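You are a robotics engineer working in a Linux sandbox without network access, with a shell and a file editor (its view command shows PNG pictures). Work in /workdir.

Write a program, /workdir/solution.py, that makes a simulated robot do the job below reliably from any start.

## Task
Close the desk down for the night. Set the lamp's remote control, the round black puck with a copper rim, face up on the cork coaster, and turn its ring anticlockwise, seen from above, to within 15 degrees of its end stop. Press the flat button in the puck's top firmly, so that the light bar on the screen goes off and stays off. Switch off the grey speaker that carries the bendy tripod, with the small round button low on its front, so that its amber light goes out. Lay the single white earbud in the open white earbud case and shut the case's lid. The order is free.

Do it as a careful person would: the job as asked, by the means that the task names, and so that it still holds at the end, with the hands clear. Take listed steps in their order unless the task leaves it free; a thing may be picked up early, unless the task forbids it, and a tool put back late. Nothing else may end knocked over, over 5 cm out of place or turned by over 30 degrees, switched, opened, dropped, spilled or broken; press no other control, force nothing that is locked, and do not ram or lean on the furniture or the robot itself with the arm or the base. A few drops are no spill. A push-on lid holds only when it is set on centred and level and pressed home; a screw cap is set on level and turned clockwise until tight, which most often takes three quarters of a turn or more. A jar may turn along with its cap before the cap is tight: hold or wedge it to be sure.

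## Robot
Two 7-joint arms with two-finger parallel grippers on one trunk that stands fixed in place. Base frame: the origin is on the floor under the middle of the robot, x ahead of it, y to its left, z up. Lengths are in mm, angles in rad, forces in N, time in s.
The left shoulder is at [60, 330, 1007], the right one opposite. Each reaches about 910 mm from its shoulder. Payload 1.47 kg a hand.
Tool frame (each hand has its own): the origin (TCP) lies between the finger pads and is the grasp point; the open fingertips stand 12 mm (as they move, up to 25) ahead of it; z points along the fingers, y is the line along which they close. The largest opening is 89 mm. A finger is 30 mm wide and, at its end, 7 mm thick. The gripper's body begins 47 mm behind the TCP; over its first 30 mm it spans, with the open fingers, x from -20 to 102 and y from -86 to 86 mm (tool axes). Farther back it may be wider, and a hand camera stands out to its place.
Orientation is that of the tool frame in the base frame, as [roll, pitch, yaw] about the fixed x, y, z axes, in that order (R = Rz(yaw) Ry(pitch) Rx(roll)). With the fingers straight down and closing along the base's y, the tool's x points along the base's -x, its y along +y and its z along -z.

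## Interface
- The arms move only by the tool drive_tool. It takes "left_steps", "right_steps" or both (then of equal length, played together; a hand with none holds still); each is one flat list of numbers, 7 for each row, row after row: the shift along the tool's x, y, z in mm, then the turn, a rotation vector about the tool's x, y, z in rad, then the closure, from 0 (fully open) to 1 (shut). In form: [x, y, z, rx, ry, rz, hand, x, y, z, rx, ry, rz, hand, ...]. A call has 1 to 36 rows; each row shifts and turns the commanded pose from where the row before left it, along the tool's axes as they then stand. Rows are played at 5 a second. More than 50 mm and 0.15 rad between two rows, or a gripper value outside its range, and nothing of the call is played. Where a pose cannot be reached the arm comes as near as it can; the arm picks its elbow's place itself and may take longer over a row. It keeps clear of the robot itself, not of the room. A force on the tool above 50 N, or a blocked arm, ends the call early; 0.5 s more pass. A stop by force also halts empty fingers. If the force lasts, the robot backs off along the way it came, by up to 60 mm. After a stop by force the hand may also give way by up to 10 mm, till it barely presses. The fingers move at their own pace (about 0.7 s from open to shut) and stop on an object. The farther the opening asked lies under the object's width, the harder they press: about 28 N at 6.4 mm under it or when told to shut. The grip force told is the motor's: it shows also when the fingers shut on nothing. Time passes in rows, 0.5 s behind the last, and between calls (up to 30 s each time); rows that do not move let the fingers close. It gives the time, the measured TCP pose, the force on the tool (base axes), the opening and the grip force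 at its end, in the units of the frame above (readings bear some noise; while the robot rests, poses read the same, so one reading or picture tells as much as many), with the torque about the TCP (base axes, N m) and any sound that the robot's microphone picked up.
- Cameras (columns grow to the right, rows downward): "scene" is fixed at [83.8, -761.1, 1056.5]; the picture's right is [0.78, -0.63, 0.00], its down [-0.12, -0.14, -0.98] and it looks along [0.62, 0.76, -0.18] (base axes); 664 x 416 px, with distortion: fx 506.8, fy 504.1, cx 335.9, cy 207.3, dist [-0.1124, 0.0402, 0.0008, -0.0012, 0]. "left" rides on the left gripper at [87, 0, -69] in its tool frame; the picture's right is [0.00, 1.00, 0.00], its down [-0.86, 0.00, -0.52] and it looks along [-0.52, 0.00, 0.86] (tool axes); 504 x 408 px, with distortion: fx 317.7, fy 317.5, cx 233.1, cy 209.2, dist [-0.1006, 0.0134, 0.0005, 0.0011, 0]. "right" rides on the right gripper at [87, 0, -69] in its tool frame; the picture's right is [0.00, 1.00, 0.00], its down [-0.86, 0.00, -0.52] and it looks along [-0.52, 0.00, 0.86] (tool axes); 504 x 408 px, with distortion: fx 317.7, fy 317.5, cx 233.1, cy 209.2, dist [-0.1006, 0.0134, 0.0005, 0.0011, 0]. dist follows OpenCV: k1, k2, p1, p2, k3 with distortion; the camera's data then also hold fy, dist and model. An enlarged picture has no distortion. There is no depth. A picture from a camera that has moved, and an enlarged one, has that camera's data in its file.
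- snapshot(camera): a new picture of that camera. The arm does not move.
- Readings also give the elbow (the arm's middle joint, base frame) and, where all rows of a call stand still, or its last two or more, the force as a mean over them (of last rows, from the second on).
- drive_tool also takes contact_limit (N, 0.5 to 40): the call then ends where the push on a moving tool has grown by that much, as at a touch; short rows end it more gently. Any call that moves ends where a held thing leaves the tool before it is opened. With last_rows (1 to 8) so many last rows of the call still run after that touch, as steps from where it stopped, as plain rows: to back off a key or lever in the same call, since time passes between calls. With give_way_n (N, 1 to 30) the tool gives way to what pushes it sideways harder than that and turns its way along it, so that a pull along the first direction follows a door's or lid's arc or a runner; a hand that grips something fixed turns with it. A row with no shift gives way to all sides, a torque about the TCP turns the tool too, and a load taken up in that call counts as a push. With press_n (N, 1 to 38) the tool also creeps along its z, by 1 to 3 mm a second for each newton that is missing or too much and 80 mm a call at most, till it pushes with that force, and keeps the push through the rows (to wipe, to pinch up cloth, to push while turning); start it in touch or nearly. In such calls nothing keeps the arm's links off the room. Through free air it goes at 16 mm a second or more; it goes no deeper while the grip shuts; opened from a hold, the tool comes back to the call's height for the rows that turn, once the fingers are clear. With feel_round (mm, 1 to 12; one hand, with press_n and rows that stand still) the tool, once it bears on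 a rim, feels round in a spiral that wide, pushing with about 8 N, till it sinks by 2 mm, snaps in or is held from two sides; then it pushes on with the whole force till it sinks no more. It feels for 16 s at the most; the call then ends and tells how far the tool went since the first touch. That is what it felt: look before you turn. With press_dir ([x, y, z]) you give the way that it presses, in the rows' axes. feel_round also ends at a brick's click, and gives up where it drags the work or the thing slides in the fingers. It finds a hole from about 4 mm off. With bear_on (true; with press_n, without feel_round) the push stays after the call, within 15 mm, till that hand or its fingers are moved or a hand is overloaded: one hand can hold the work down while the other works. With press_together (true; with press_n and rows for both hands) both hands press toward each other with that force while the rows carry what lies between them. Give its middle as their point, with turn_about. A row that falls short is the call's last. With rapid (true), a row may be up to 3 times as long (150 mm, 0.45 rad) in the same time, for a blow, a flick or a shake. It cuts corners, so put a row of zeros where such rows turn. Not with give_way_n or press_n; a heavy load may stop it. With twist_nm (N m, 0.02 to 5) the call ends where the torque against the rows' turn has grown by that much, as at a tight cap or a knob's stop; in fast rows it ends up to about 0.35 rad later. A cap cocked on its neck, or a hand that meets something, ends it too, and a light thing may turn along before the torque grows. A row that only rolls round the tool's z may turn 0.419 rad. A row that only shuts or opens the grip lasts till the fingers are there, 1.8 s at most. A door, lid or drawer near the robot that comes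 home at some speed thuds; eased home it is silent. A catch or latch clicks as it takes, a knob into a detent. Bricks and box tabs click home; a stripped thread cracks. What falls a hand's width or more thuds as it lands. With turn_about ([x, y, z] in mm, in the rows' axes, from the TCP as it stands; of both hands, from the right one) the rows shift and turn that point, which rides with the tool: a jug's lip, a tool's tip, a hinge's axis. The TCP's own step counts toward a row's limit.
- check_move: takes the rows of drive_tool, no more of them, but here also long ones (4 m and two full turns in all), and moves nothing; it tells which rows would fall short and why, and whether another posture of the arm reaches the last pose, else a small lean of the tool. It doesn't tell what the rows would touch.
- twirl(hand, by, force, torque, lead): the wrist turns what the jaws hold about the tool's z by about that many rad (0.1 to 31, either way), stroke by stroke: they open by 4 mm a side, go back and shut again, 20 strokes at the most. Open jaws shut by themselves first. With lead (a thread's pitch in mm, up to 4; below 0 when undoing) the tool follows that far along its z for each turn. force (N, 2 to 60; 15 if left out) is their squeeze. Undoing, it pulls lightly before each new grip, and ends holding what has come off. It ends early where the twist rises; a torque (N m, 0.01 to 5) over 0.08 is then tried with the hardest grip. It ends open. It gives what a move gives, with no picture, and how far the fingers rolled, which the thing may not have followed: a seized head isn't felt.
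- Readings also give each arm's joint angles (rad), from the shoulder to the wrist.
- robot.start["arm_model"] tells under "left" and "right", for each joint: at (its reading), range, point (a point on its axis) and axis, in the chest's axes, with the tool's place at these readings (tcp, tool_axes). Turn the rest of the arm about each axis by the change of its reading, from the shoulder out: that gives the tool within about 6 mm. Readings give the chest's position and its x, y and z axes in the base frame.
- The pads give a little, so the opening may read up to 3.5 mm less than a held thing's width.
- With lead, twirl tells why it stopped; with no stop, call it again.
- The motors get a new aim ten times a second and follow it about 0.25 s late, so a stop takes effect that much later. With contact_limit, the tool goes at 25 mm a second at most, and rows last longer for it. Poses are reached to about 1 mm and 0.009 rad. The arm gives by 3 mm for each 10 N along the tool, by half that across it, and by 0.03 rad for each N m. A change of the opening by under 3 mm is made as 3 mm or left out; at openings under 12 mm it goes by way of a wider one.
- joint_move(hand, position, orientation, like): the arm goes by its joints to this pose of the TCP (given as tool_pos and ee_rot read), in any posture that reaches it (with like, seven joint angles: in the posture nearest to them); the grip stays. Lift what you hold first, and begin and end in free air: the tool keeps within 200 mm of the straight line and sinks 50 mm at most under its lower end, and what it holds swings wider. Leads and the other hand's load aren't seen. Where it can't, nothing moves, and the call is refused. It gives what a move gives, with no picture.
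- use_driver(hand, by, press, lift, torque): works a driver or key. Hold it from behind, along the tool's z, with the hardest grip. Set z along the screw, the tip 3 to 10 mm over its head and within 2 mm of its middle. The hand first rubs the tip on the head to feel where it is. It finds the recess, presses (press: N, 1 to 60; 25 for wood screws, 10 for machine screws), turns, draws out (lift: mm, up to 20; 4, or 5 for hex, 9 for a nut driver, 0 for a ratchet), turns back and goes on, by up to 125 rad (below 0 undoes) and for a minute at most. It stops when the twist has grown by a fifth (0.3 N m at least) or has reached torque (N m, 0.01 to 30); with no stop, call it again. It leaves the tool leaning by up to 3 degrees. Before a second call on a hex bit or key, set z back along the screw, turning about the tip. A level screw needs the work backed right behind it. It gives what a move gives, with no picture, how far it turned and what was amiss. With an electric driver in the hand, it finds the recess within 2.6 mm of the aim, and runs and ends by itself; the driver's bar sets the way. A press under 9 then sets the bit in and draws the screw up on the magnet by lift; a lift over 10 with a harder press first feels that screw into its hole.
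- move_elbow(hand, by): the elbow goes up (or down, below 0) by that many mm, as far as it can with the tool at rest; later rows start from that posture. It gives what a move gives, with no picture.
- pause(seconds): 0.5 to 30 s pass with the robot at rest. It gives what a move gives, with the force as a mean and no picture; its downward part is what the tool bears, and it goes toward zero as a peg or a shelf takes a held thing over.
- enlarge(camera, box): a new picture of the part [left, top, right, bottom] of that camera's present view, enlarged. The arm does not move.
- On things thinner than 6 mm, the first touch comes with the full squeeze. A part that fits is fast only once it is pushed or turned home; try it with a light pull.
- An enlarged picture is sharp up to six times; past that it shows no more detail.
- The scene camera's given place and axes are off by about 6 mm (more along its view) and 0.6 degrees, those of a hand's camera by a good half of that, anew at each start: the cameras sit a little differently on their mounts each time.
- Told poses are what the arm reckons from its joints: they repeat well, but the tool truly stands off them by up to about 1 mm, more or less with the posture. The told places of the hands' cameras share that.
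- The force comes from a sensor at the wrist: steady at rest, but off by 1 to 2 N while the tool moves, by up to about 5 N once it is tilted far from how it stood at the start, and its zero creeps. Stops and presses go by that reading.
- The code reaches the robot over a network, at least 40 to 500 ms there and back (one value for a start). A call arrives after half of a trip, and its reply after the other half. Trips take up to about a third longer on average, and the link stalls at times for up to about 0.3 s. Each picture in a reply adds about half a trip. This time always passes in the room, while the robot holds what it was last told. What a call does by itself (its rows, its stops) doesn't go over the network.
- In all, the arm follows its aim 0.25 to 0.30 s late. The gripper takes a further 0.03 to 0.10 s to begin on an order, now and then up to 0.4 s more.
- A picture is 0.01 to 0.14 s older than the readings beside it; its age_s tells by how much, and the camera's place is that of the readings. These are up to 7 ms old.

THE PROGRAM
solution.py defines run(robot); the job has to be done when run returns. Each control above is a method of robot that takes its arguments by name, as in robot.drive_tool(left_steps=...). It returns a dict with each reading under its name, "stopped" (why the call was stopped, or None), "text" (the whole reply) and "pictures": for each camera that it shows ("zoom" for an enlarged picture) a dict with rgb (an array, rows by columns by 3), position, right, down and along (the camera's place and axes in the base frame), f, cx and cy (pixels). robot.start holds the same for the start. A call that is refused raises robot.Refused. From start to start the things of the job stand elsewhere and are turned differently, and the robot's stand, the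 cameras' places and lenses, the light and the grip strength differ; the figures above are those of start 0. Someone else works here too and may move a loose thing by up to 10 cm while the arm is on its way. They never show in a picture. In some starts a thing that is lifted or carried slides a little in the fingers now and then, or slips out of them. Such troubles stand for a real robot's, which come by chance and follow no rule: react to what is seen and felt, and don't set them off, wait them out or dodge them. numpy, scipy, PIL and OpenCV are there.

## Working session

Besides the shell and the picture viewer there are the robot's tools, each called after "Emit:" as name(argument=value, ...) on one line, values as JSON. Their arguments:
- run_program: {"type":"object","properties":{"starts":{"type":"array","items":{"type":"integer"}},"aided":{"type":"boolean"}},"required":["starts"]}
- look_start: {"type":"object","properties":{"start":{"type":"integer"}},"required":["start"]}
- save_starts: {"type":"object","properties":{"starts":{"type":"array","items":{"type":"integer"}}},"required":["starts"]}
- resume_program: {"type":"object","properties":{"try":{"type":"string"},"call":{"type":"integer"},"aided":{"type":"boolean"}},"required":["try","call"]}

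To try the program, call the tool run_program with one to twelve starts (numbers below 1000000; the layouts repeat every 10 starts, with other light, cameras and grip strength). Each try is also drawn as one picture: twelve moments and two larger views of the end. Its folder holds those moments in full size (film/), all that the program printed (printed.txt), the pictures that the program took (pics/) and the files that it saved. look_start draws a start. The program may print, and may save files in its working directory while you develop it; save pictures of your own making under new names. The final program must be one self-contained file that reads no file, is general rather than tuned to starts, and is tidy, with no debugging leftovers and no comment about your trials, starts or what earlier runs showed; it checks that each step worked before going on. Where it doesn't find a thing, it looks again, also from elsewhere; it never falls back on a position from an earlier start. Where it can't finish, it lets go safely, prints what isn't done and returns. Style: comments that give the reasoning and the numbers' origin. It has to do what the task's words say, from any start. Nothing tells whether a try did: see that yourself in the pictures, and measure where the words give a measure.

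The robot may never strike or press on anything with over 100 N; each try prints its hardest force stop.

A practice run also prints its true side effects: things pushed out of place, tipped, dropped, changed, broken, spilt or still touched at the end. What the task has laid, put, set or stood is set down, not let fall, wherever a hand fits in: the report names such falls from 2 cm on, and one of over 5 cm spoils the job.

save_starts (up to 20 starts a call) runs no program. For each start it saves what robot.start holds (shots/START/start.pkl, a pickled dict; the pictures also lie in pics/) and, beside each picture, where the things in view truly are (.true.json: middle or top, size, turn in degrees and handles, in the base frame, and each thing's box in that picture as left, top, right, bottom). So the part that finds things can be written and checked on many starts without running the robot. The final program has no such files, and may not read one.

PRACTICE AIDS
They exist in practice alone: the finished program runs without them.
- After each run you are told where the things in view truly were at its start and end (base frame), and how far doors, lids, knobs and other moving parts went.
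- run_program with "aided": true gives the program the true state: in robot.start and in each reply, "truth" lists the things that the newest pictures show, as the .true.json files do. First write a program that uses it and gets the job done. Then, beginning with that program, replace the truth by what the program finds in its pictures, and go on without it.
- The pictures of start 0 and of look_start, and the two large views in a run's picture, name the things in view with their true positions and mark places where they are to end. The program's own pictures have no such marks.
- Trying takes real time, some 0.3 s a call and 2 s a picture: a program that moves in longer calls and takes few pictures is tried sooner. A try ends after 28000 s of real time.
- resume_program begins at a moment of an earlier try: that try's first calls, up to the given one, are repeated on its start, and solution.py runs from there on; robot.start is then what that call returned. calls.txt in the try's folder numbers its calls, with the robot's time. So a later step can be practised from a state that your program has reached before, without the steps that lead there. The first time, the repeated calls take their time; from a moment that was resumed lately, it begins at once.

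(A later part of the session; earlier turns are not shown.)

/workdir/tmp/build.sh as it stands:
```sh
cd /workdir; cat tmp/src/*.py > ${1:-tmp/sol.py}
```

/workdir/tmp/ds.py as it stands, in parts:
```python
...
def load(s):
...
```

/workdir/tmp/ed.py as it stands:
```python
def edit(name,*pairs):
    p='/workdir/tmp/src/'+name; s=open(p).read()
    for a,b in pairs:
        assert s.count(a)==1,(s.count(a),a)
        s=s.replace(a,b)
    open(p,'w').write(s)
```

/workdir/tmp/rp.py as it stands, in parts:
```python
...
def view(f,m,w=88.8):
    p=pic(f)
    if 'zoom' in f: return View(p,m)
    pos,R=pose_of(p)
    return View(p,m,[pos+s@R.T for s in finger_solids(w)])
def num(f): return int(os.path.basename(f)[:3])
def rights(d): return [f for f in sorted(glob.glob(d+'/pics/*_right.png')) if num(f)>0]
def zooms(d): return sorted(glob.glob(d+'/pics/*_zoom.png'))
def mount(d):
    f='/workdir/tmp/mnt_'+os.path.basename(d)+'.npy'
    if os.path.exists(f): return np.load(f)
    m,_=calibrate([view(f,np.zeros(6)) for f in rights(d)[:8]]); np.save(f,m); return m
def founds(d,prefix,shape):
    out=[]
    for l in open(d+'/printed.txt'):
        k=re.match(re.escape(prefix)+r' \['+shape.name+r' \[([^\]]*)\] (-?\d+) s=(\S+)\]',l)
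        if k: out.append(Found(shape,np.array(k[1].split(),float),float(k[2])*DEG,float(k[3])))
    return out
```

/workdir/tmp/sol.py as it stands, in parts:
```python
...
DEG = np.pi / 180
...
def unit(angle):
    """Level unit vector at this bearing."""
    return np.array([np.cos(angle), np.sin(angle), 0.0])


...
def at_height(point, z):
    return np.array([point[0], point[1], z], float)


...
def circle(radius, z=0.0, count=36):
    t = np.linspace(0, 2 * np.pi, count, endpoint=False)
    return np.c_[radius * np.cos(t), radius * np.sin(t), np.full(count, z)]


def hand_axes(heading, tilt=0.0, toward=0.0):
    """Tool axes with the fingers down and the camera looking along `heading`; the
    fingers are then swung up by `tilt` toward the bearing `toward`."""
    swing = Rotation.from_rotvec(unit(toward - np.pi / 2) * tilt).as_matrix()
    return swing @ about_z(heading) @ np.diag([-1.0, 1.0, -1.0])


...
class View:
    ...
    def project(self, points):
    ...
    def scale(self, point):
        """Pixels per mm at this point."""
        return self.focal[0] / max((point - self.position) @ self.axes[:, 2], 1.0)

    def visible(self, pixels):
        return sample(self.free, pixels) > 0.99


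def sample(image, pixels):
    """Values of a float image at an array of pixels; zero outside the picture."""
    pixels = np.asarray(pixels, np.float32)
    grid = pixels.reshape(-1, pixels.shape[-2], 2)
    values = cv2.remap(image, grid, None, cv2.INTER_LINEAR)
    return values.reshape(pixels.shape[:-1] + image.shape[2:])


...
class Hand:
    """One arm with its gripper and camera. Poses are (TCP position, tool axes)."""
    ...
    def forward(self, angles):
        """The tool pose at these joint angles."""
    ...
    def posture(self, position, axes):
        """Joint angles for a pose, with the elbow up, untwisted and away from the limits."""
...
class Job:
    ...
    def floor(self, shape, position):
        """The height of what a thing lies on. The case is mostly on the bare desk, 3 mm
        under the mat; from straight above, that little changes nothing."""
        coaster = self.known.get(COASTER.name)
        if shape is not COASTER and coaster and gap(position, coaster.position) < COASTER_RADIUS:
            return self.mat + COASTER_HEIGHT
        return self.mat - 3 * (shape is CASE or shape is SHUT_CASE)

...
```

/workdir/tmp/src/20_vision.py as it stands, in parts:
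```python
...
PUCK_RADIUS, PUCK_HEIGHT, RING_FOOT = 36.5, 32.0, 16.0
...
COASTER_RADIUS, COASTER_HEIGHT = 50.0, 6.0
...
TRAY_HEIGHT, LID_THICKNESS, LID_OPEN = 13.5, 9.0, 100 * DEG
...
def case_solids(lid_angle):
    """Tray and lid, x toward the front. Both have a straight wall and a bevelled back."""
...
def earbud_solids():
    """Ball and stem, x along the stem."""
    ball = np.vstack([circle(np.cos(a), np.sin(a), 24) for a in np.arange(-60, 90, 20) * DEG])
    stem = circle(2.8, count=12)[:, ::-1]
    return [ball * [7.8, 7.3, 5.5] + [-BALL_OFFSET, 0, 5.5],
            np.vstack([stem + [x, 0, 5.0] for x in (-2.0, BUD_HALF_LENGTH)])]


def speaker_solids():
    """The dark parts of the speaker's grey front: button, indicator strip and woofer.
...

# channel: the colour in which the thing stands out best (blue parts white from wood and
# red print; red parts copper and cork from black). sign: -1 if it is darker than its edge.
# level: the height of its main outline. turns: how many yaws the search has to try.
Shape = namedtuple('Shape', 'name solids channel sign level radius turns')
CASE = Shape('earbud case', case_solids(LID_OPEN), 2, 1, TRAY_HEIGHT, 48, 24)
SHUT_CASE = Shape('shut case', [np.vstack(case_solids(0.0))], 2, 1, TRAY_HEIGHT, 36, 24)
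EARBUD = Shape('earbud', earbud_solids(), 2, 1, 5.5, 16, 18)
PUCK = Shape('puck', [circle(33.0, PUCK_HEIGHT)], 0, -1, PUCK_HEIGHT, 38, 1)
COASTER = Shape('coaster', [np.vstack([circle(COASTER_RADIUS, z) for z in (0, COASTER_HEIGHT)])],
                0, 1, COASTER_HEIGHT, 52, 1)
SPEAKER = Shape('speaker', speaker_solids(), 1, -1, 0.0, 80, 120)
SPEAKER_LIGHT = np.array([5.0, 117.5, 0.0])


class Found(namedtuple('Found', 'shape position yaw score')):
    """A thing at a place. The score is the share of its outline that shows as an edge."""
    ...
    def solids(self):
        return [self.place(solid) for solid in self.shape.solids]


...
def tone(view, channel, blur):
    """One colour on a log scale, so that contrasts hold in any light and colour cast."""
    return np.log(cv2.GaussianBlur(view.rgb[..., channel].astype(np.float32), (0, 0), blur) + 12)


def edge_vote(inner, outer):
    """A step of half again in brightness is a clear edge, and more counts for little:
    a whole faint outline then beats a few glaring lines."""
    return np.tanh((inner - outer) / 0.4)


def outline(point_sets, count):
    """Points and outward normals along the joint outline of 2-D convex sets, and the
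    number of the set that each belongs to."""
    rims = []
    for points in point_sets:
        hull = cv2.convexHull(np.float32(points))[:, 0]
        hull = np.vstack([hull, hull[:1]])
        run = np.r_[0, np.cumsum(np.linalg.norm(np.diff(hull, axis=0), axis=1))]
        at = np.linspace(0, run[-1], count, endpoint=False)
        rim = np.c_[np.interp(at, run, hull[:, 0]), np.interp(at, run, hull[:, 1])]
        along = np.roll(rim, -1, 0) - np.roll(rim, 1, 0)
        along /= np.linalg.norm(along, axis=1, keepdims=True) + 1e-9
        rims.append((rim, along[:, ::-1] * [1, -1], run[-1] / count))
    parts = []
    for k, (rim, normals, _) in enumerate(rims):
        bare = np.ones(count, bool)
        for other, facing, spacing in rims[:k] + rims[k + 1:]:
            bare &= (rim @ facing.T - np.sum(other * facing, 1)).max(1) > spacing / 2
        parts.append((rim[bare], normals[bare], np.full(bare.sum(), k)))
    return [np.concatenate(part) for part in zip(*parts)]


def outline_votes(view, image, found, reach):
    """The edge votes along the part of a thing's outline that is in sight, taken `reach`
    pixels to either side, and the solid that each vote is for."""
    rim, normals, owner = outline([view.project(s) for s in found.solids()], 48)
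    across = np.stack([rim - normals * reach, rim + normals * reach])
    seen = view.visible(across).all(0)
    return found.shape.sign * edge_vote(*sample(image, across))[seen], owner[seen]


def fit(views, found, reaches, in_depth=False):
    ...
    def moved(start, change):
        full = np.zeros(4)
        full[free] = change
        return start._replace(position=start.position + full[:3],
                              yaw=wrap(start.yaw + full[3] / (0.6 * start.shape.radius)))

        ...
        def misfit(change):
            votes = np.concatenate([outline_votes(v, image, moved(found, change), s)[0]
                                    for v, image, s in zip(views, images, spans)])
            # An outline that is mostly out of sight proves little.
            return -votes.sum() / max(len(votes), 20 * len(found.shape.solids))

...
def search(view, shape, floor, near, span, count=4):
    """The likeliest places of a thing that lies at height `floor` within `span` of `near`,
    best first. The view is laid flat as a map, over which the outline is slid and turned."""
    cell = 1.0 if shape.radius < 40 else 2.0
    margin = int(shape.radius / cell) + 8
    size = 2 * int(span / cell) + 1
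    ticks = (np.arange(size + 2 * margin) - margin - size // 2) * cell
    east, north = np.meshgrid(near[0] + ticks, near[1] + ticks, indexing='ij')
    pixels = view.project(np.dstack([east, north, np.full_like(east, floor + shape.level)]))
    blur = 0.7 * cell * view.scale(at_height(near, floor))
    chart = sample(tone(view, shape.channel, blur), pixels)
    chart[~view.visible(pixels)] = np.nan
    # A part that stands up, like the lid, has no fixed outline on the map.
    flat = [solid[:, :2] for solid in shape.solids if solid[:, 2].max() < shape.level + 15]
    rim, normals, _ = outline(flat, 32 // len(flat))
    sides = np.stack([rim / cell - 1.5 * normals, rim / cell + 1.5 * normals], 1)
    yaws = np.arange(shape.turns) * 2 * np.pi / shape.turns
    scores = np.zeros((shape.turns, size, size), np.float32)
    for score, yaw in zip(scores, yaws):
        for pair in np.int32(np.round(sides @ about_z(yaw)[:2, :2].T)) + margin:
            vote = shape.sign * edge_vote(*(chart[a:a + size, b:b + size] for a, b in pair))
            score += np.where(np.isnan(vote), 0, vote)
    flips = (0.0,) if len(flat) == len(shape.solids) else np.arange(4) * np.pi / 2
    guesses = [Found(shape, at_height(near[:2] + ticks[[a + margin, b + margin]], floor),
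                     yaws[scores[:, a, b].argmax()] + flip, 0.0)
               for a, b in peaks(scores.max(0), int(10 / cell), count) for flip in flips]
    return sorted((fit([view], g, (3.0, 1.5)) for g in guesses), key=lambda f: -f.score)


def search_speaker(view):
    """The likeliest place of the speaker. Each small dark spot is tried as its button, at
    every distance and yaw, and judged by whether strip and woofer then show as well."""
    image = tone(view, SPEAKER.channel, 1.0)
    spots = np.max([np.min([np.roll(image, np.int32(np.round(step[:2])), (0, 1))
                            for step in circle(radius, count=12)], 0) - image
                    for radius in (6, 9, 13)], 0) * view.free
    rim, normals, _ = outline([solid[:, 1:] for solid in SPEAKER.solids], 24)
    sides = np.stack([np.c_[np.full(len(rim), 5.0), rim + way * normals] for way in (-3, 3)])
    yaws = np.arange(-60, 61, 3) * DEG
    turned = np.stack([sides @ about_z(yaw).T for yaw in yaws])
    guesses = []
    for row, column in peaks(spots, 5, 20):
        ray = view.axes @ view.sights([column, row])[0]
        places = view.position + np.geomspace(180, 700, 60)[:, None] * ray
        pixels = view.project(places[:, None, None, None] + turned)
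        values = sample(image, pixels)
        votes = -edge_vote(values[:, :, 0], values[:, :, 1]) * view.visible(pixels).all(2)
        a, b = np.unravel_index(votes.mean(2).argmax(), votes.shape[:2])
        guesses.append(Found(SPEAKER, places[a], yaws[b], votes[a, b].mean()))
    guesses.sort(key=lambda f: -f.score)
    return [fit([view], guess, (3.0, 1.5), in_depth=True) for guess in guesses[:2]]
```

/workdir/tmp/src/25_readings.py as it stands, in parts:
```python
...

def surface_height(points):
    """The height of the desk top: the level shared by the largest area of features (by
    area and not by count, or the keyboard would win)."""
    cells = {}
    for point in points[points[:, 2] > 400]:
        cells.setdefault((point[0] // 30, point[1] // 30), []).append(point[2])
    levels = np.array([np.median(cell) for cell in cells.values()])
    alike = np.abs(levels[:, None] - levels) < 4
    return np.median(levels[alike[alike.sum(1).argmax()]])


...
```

View /workdir/tmp/m.png

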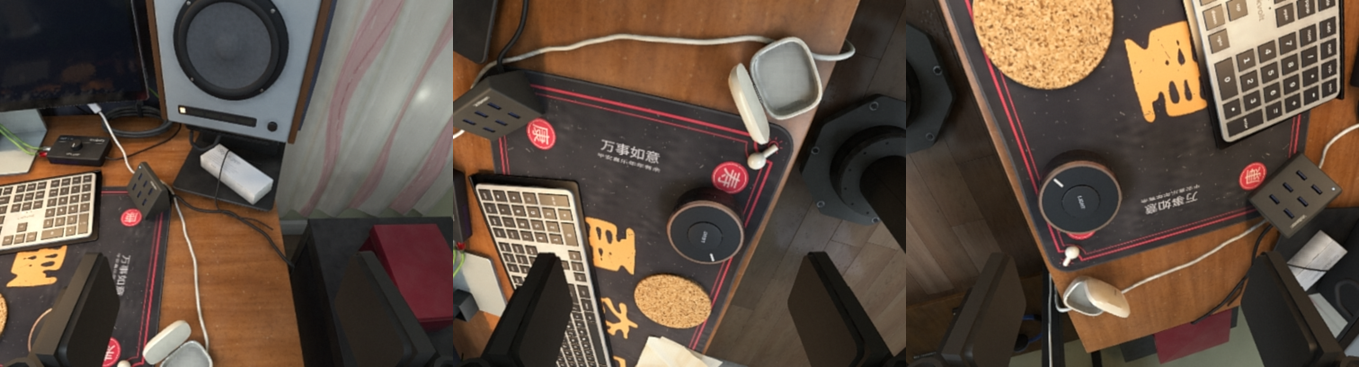

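```bash
cd /workdir/tmp; cp -r src src_v1; cat > e1.py <<'E'
from ed import edit
edit('20_vision.py',
("""# channel: the colour in which the thing stands out best (blue parts white from wood and
# red print; red parts copper and cork from black). sign: -1 if it is darker than its edge.
# level: the height of its main outline. turns: how many yaws the search has to try.
Shape = namedtuple('Shape', 'name solids channel sign level radius turns')
CASE = Shape('earbud case', case_solids(LID_OPEN), 2, 1, TRAY_HEIGHT, 48, 24)
SHUT_CASE = Shape('shut case', [np.vstack(case_solids(0.0))], 2, 1, TRAY_HEIGHT, 36, 24)
EARBUD = Shape('earbud', earbud_solids(), 2, 1, 5.5, 16, 18)
PUCK = Shape('puck', [circle(33.0, PUCK_HEIGHT)], 0, -1, PUCK_HEIGHT, 38, 1)
COASTER = Shape('coaster', [np.vstack([circle(COASTER_RADIUS, z) for z in (0, COASTER_HEIGHT)])],
                0, 1, COASTER_HEIGHT, 52, 1)
SPEAKER = Shape('speaker', speaker_solids(), 1, -1, 0.0, 80, 120)
""",
"""# channel: the colour in which the thing stands out best (blue parts white from wood and
#   red print; red parts copper and cork from black).
# contrast: the step in log brightness that makes a clear edge; 0.4 is half as bright again.
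#   It is below zero for a thing that is darker than what surrounds it.
# level: the height of the main outline. turns: how many yaws a search has to try.
Shape = namedtuple('Shape', 'name solids channel contrast level radius turns')
CASE = Shape('earbud case', case_solids(LID_OPEN), 2, 0.4, TRAY_HEIGHT, 48, 24)
SHUT_CASE = Shape('shut case', [np.vstack(case_solids(0.0))], 2, 0.4, TRAY_HEIGHT, 36, 24)
EARBUD = Shape('earbud', earbud_solids(), 2, 0.4, 5.5, 16, 18)
EARBUD_ON_WHITE = EARBUD._replace(contrast=0.2)     # only its own shadow outlines it there
PUCK = Shape('puck', [circle(33.0, PUCK_HEIGHT)], 0, -0.4, PUCK_HEIGHT, 38, 1)
COASTER = Shape('coaster', [np.vstack([circle(COASTER_RADIUS, z) for z in (0, COASTER_HEIGHT)])],
                0, 0.4, COASTER_HEIGHT, 52, 1)
SPEAKER = Shape('speaker', speaker_solids(), 1, -0.4, 0.0, 80, 41)
"""),
('''def edge_vote(inner, outer):
    """A step of half again in brightness is a clear edge, and more counts for little:
    a whole faint outline then beats a few glaring lines."""
    return np.tanh((inner - outer) / 0.4)
''','''def edge_vote(shape, inner, outer):
    """From -1 to 1. More than a clear edge counts for little, so that a whole faint outline
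    beats a few glaring lines."""
    return np.tanh((inner - outer) / shape.contrast)
'''),
('''def outline_votes(view, image, found, reach):
    """The edge votes along the part of a thing's outline that is in sight, taken `reach`
    pixels to either side, and the solid that each vote is for."""
    rim, normals, owner = outline([view.project(s) for s in found.solids()], 48)
    across = np.stack([rim - normals * reach, rim + normals * reach])
    seen = view.visible(across).all(0)
    return found.shape.sign * edge_vote(*sample(image, across))[seen], owner[seen]
''','''def across_outline(view, image, found, reach):
    """The image `reach` pixels inside and outside a thing's outline, where that is in sight."""
    rim, normals = outline([view.project(s) for s in found.solids()], 48)
    across = np.stack([rim - normals * reach, rim + normals * reach])
    return sample(image, across)[:, view.visible(across).all(0)]
'''),
('''    """Points and outward normals along the joint outline of 2-D convex sets, and the
    number of the set that each belongs to."""''','''    """Points and outward normals along the joint outline of 2-D convex sets."""'''),
("parts.append((rim[bare], normals[bare], np.full(bare.sum(), k)))","parts.append((rim[bare], normals[bare]))"),
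('''            votes = np.concatenate([outline_votes(v, image, moved(found, change), s)[0]
                                    for v, image, s in zip(views, images, spans)])
''','''            tried = moved(found, change)
            votes = edge_vote(found.shape, *np.hstack(
                [across_outline(v, image, tried, s) for v, image, s in zip(views, images, spans)]))
'''),
("rim, normals, _ = outline(flat, 32 // len(flat))","rim, normals = outline(flat, 32 // len(flat))"),
("vote = shape.sign * edge_vote(*(chart","vote = edge_vote(shape, *(chart"),
("rim, normals, _ = outline([solid[:, 1:]","rim, normals = outline([solid[:, 1:]"),
("yaws = np.arange(-60, 61, 3) * DEG","yaws = np.linspace(-60, 60, SPEAKER.turns) * DEG"),
("votes = -edge_vote(values[:, :, 0], values[:, :, 1]) * view.visible(pixels).all(2)","votes = edge_vote(SPEAKER, values[:, :, 0], values[:, :, 1]) * view.visible(pixels).all(2)"),
)
edit('25_readings.py',
('''def surface_height(points):
    """The height of the desk top: the level shared by the largest area of features (by
    area and not by count, or the keyboard would win)."""
    cells = {}
    for point in points[points[:, 2] > 400]:
        cells.setdefault((point[0] // 30, point[1] // 30), []).append(point[2])
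    levels = np.array([np.median(cell) for cell in cells.values()])
    alike = np.abs(levels[:, None] - levels) < 4
    return np.median(levels[alike[alike.sum(1).argmax()]])
''','''def desk_top(points):
    """The height and the outline of the desk top: the level shared by the largest area of
    features (by area and not by count, or the keyboard would win), well above the floor."""
    cells = {}
    for point in points[points[:, 2] > 400]:
        cells.setdefault((point[0] // 30, point[1] // 30), []).append(point[2])
    levels = np.array([np.median(cell) for cell in cells.values()])
    alike = np.abs(levels[:, None] - levels) < 4
    height = np.median(levels[alike[alike.sum(1).argmax()]])
    return height, cv2.convexHull(np.float32(points[np.abs(points[:, 2] - height) < 5, :2]))


def faintly_shows(view, found):
    """Whether the colour changes in any way along most of a thing's outline, give or take
    3 mm. From behind, the glossy lid mirrors the wood and is hardly brighter than it."""
    reach = 2.0 * view.scale(found.position)
    image = np.dstack([tone(view, channel, 0.4 * reach) for channel in range(3)])
    for shift in (np.zeros(3), *circle(1.5, count=6), *circle(3.0, count=8)):
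        inner, outer = across_outline(view, image, found._replace(position=found.position + shift),
                                      reach)
        if np.sum(np.linalg.norm(inner - outer, axis=1) > 0.16) > 0.8 * max(len(inner), 20):
            return True
    return False
'''))
E
python3 e1.py; sh build.sh; cat > t8.py <<'E'
from rp import *
def share(view,found,t):
    reach = 2.0 * view.scale(found.position); out=[]
    image = np.dstack([tone(view, channel, 0.4 * reach) for channel in range(3)])
    for shift in (np.zeros(3), *circle(1.5, count=6), *circle(3.0, count=8)):
        inner, outer = across_outline(view, image, found._replace(position=found.position + shift),reach)
        out.append(np.sum(np.linalg.norm(inner - outer, axis=1) > t)/max(len(inner), 20))
    return max(out)
for s in range(31,40):
    d=f'/workdir/runs/015_start{s}'; m=mount(d); Z=zooms(d); R=rights(d)
    cases=founds(d,'inspect',CASE)
    low=[r for r in R if num(r)>num(Z[1])][1]
    v=view(low,m,13.9); c=cases[0]; row=[]
    for k in (0.12,0.16,0.2,0.24):
        fake=[share(v,c._replace(position=c.position+r*unit(a)),k) for r in (15,30,60,90) for a in np.arange(6)*1.05]
        row.append(f'{share(v,c,k):.2f} max {max(fake):.2f} n>.78 {sum(np.array(fake)>.78)} |')
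    print(s,*row)
E
python3 t8.py
```

```text
31 0.97 max 0.81 n>.78 2 | 0.92 max 0.70 n>.78 0 | 0.87 max 0.68 n>.78 0 | 0.77 max 0.58 n>.78 0 |
32 1.00 max 0.83 n>.78 2 | 1.00 max 0.74 n>.78 0 | 1.00 max 0.72 n>.78 0 | 1.00 max 0.71 n>.78 0 |
33 1.00 max 0.92 n>.78 6 | 1.00 max 0.85 n>.78 2 | 1.00 max 0.77 n>.78 0 | 1.00 max 0.71 n>.78 0 |
34 0.88 max 0.71 n>.78 0 | 0.80 max 0.70 n>.78 0 | 0.79 max 0.70 n>.78 0 | 0.75 max 0.59 n>.78 0 |
35 0.97 max 0.74 n>.78 0 | 0.95 max 0.65 n>.78 0 | 0.92 max 0.65 n>.78 0 | 0.87 max 0.62 n>.78 0 |
36 1.00 max 0.88 n>.78 3 | 1.00 max 0.79 n>.78 1 | 1.00 max 0.76 n>.78 0 | 1.00 max 0.65 n>.78 0 |
37 1.00 max 1.00 n>.78 4 | 1.00 max 1.00 n>.78 3 | 1.00 max 1.00 n>.78 2 | 0.97 max 0.96 n>.78 2 |
38 1.00 max 0.66 n>.78 0 | 1.00 max 0.63 n>.78 0 | 0.97 max 0.60 n>.78 0 | 0.79 max 0.57 n>.78 0 |
39 1.00 max 0.64 n>.78 0 | 0.97 max 0.54 n>.78 0 | 0.89 max 0.51 n>.78 0 | 0.87 max 0.49 n>.78 0 |
```

```bash
cd /workdir/tmp; cat > t11.py <<'E'
import pickle,numpy as np
from sol import *
class R: start=pickle.load(open('/workdir/shots/0/start.pkl','rb'))
h=Hand(R,'right')
print(np.round(h.joints['point'],0),np.round(h.joints['tcp']),h.shoulder,np.round(h.joints['range'],2))
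P=h.joints['point']; print([round(float(np.linalg.norm(P[i+1]-P[i]))) for i in range(6)],[round(float(np.linalg.norm(h.joints['tcp']-P[i]))) for i in (4,5,6)])
b=32*DEG
for z in (795,853,893):
  for off in (0,30):
    row=[]
    for t in (0,10,20,30,37):
        lo,hi=650,900
        for _ in range(7):
            d=(lo+hi)/2; p=at_height(h.shoulder+d*unit(b),z); hd=b+np.pi+off*DEG; ax=hand_axes(hd,t*DEG,hd+np.pi)
            q=h.posture(p,ax); a,A=h.forward(q)
            ok=np.linalg.norm(a-p)<1 and Rotation.from_matrix(A.T@ax).magnitude()<0.01
            lo,hi=(d,hi) if ok else (lo,d)
        row.append(round(lo))
    print(z,off,row)
E
python3 t11.py
```

```text
[[  60. -330.    0.]
 [  60. -330.    0.]
 [  -4. -213.  261.]
 [  43. -228.  279.]
 [ 367. -362.  310.]
 [ 367. -362.  310.]
 [ 435. -395.  213.]] [ 435. -395.   63.] [  60.  -329.7 1006.9] [[-3.05  3.05]
 [-2.02  2.06]
 [-3.05  3.05]
 [-0.05  3.16]
 [-3.05  3.05]
 [-1.66  3.11]
 [-3.05  3.05]]
[0, 293, 52, 351, 0, 123] [258, 258, 150]
795 0 [724, 767, 804, 838, 855]
795 30 [724, 761, 795, 822, 838]
853 0 [718, 763, 802, 838, 859]
853 30 [718, 757, 791, 822, 839]
893 0 [711, 757, 798, 836, 857]
893 30 [711, 750, 787, 818, 838]
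```

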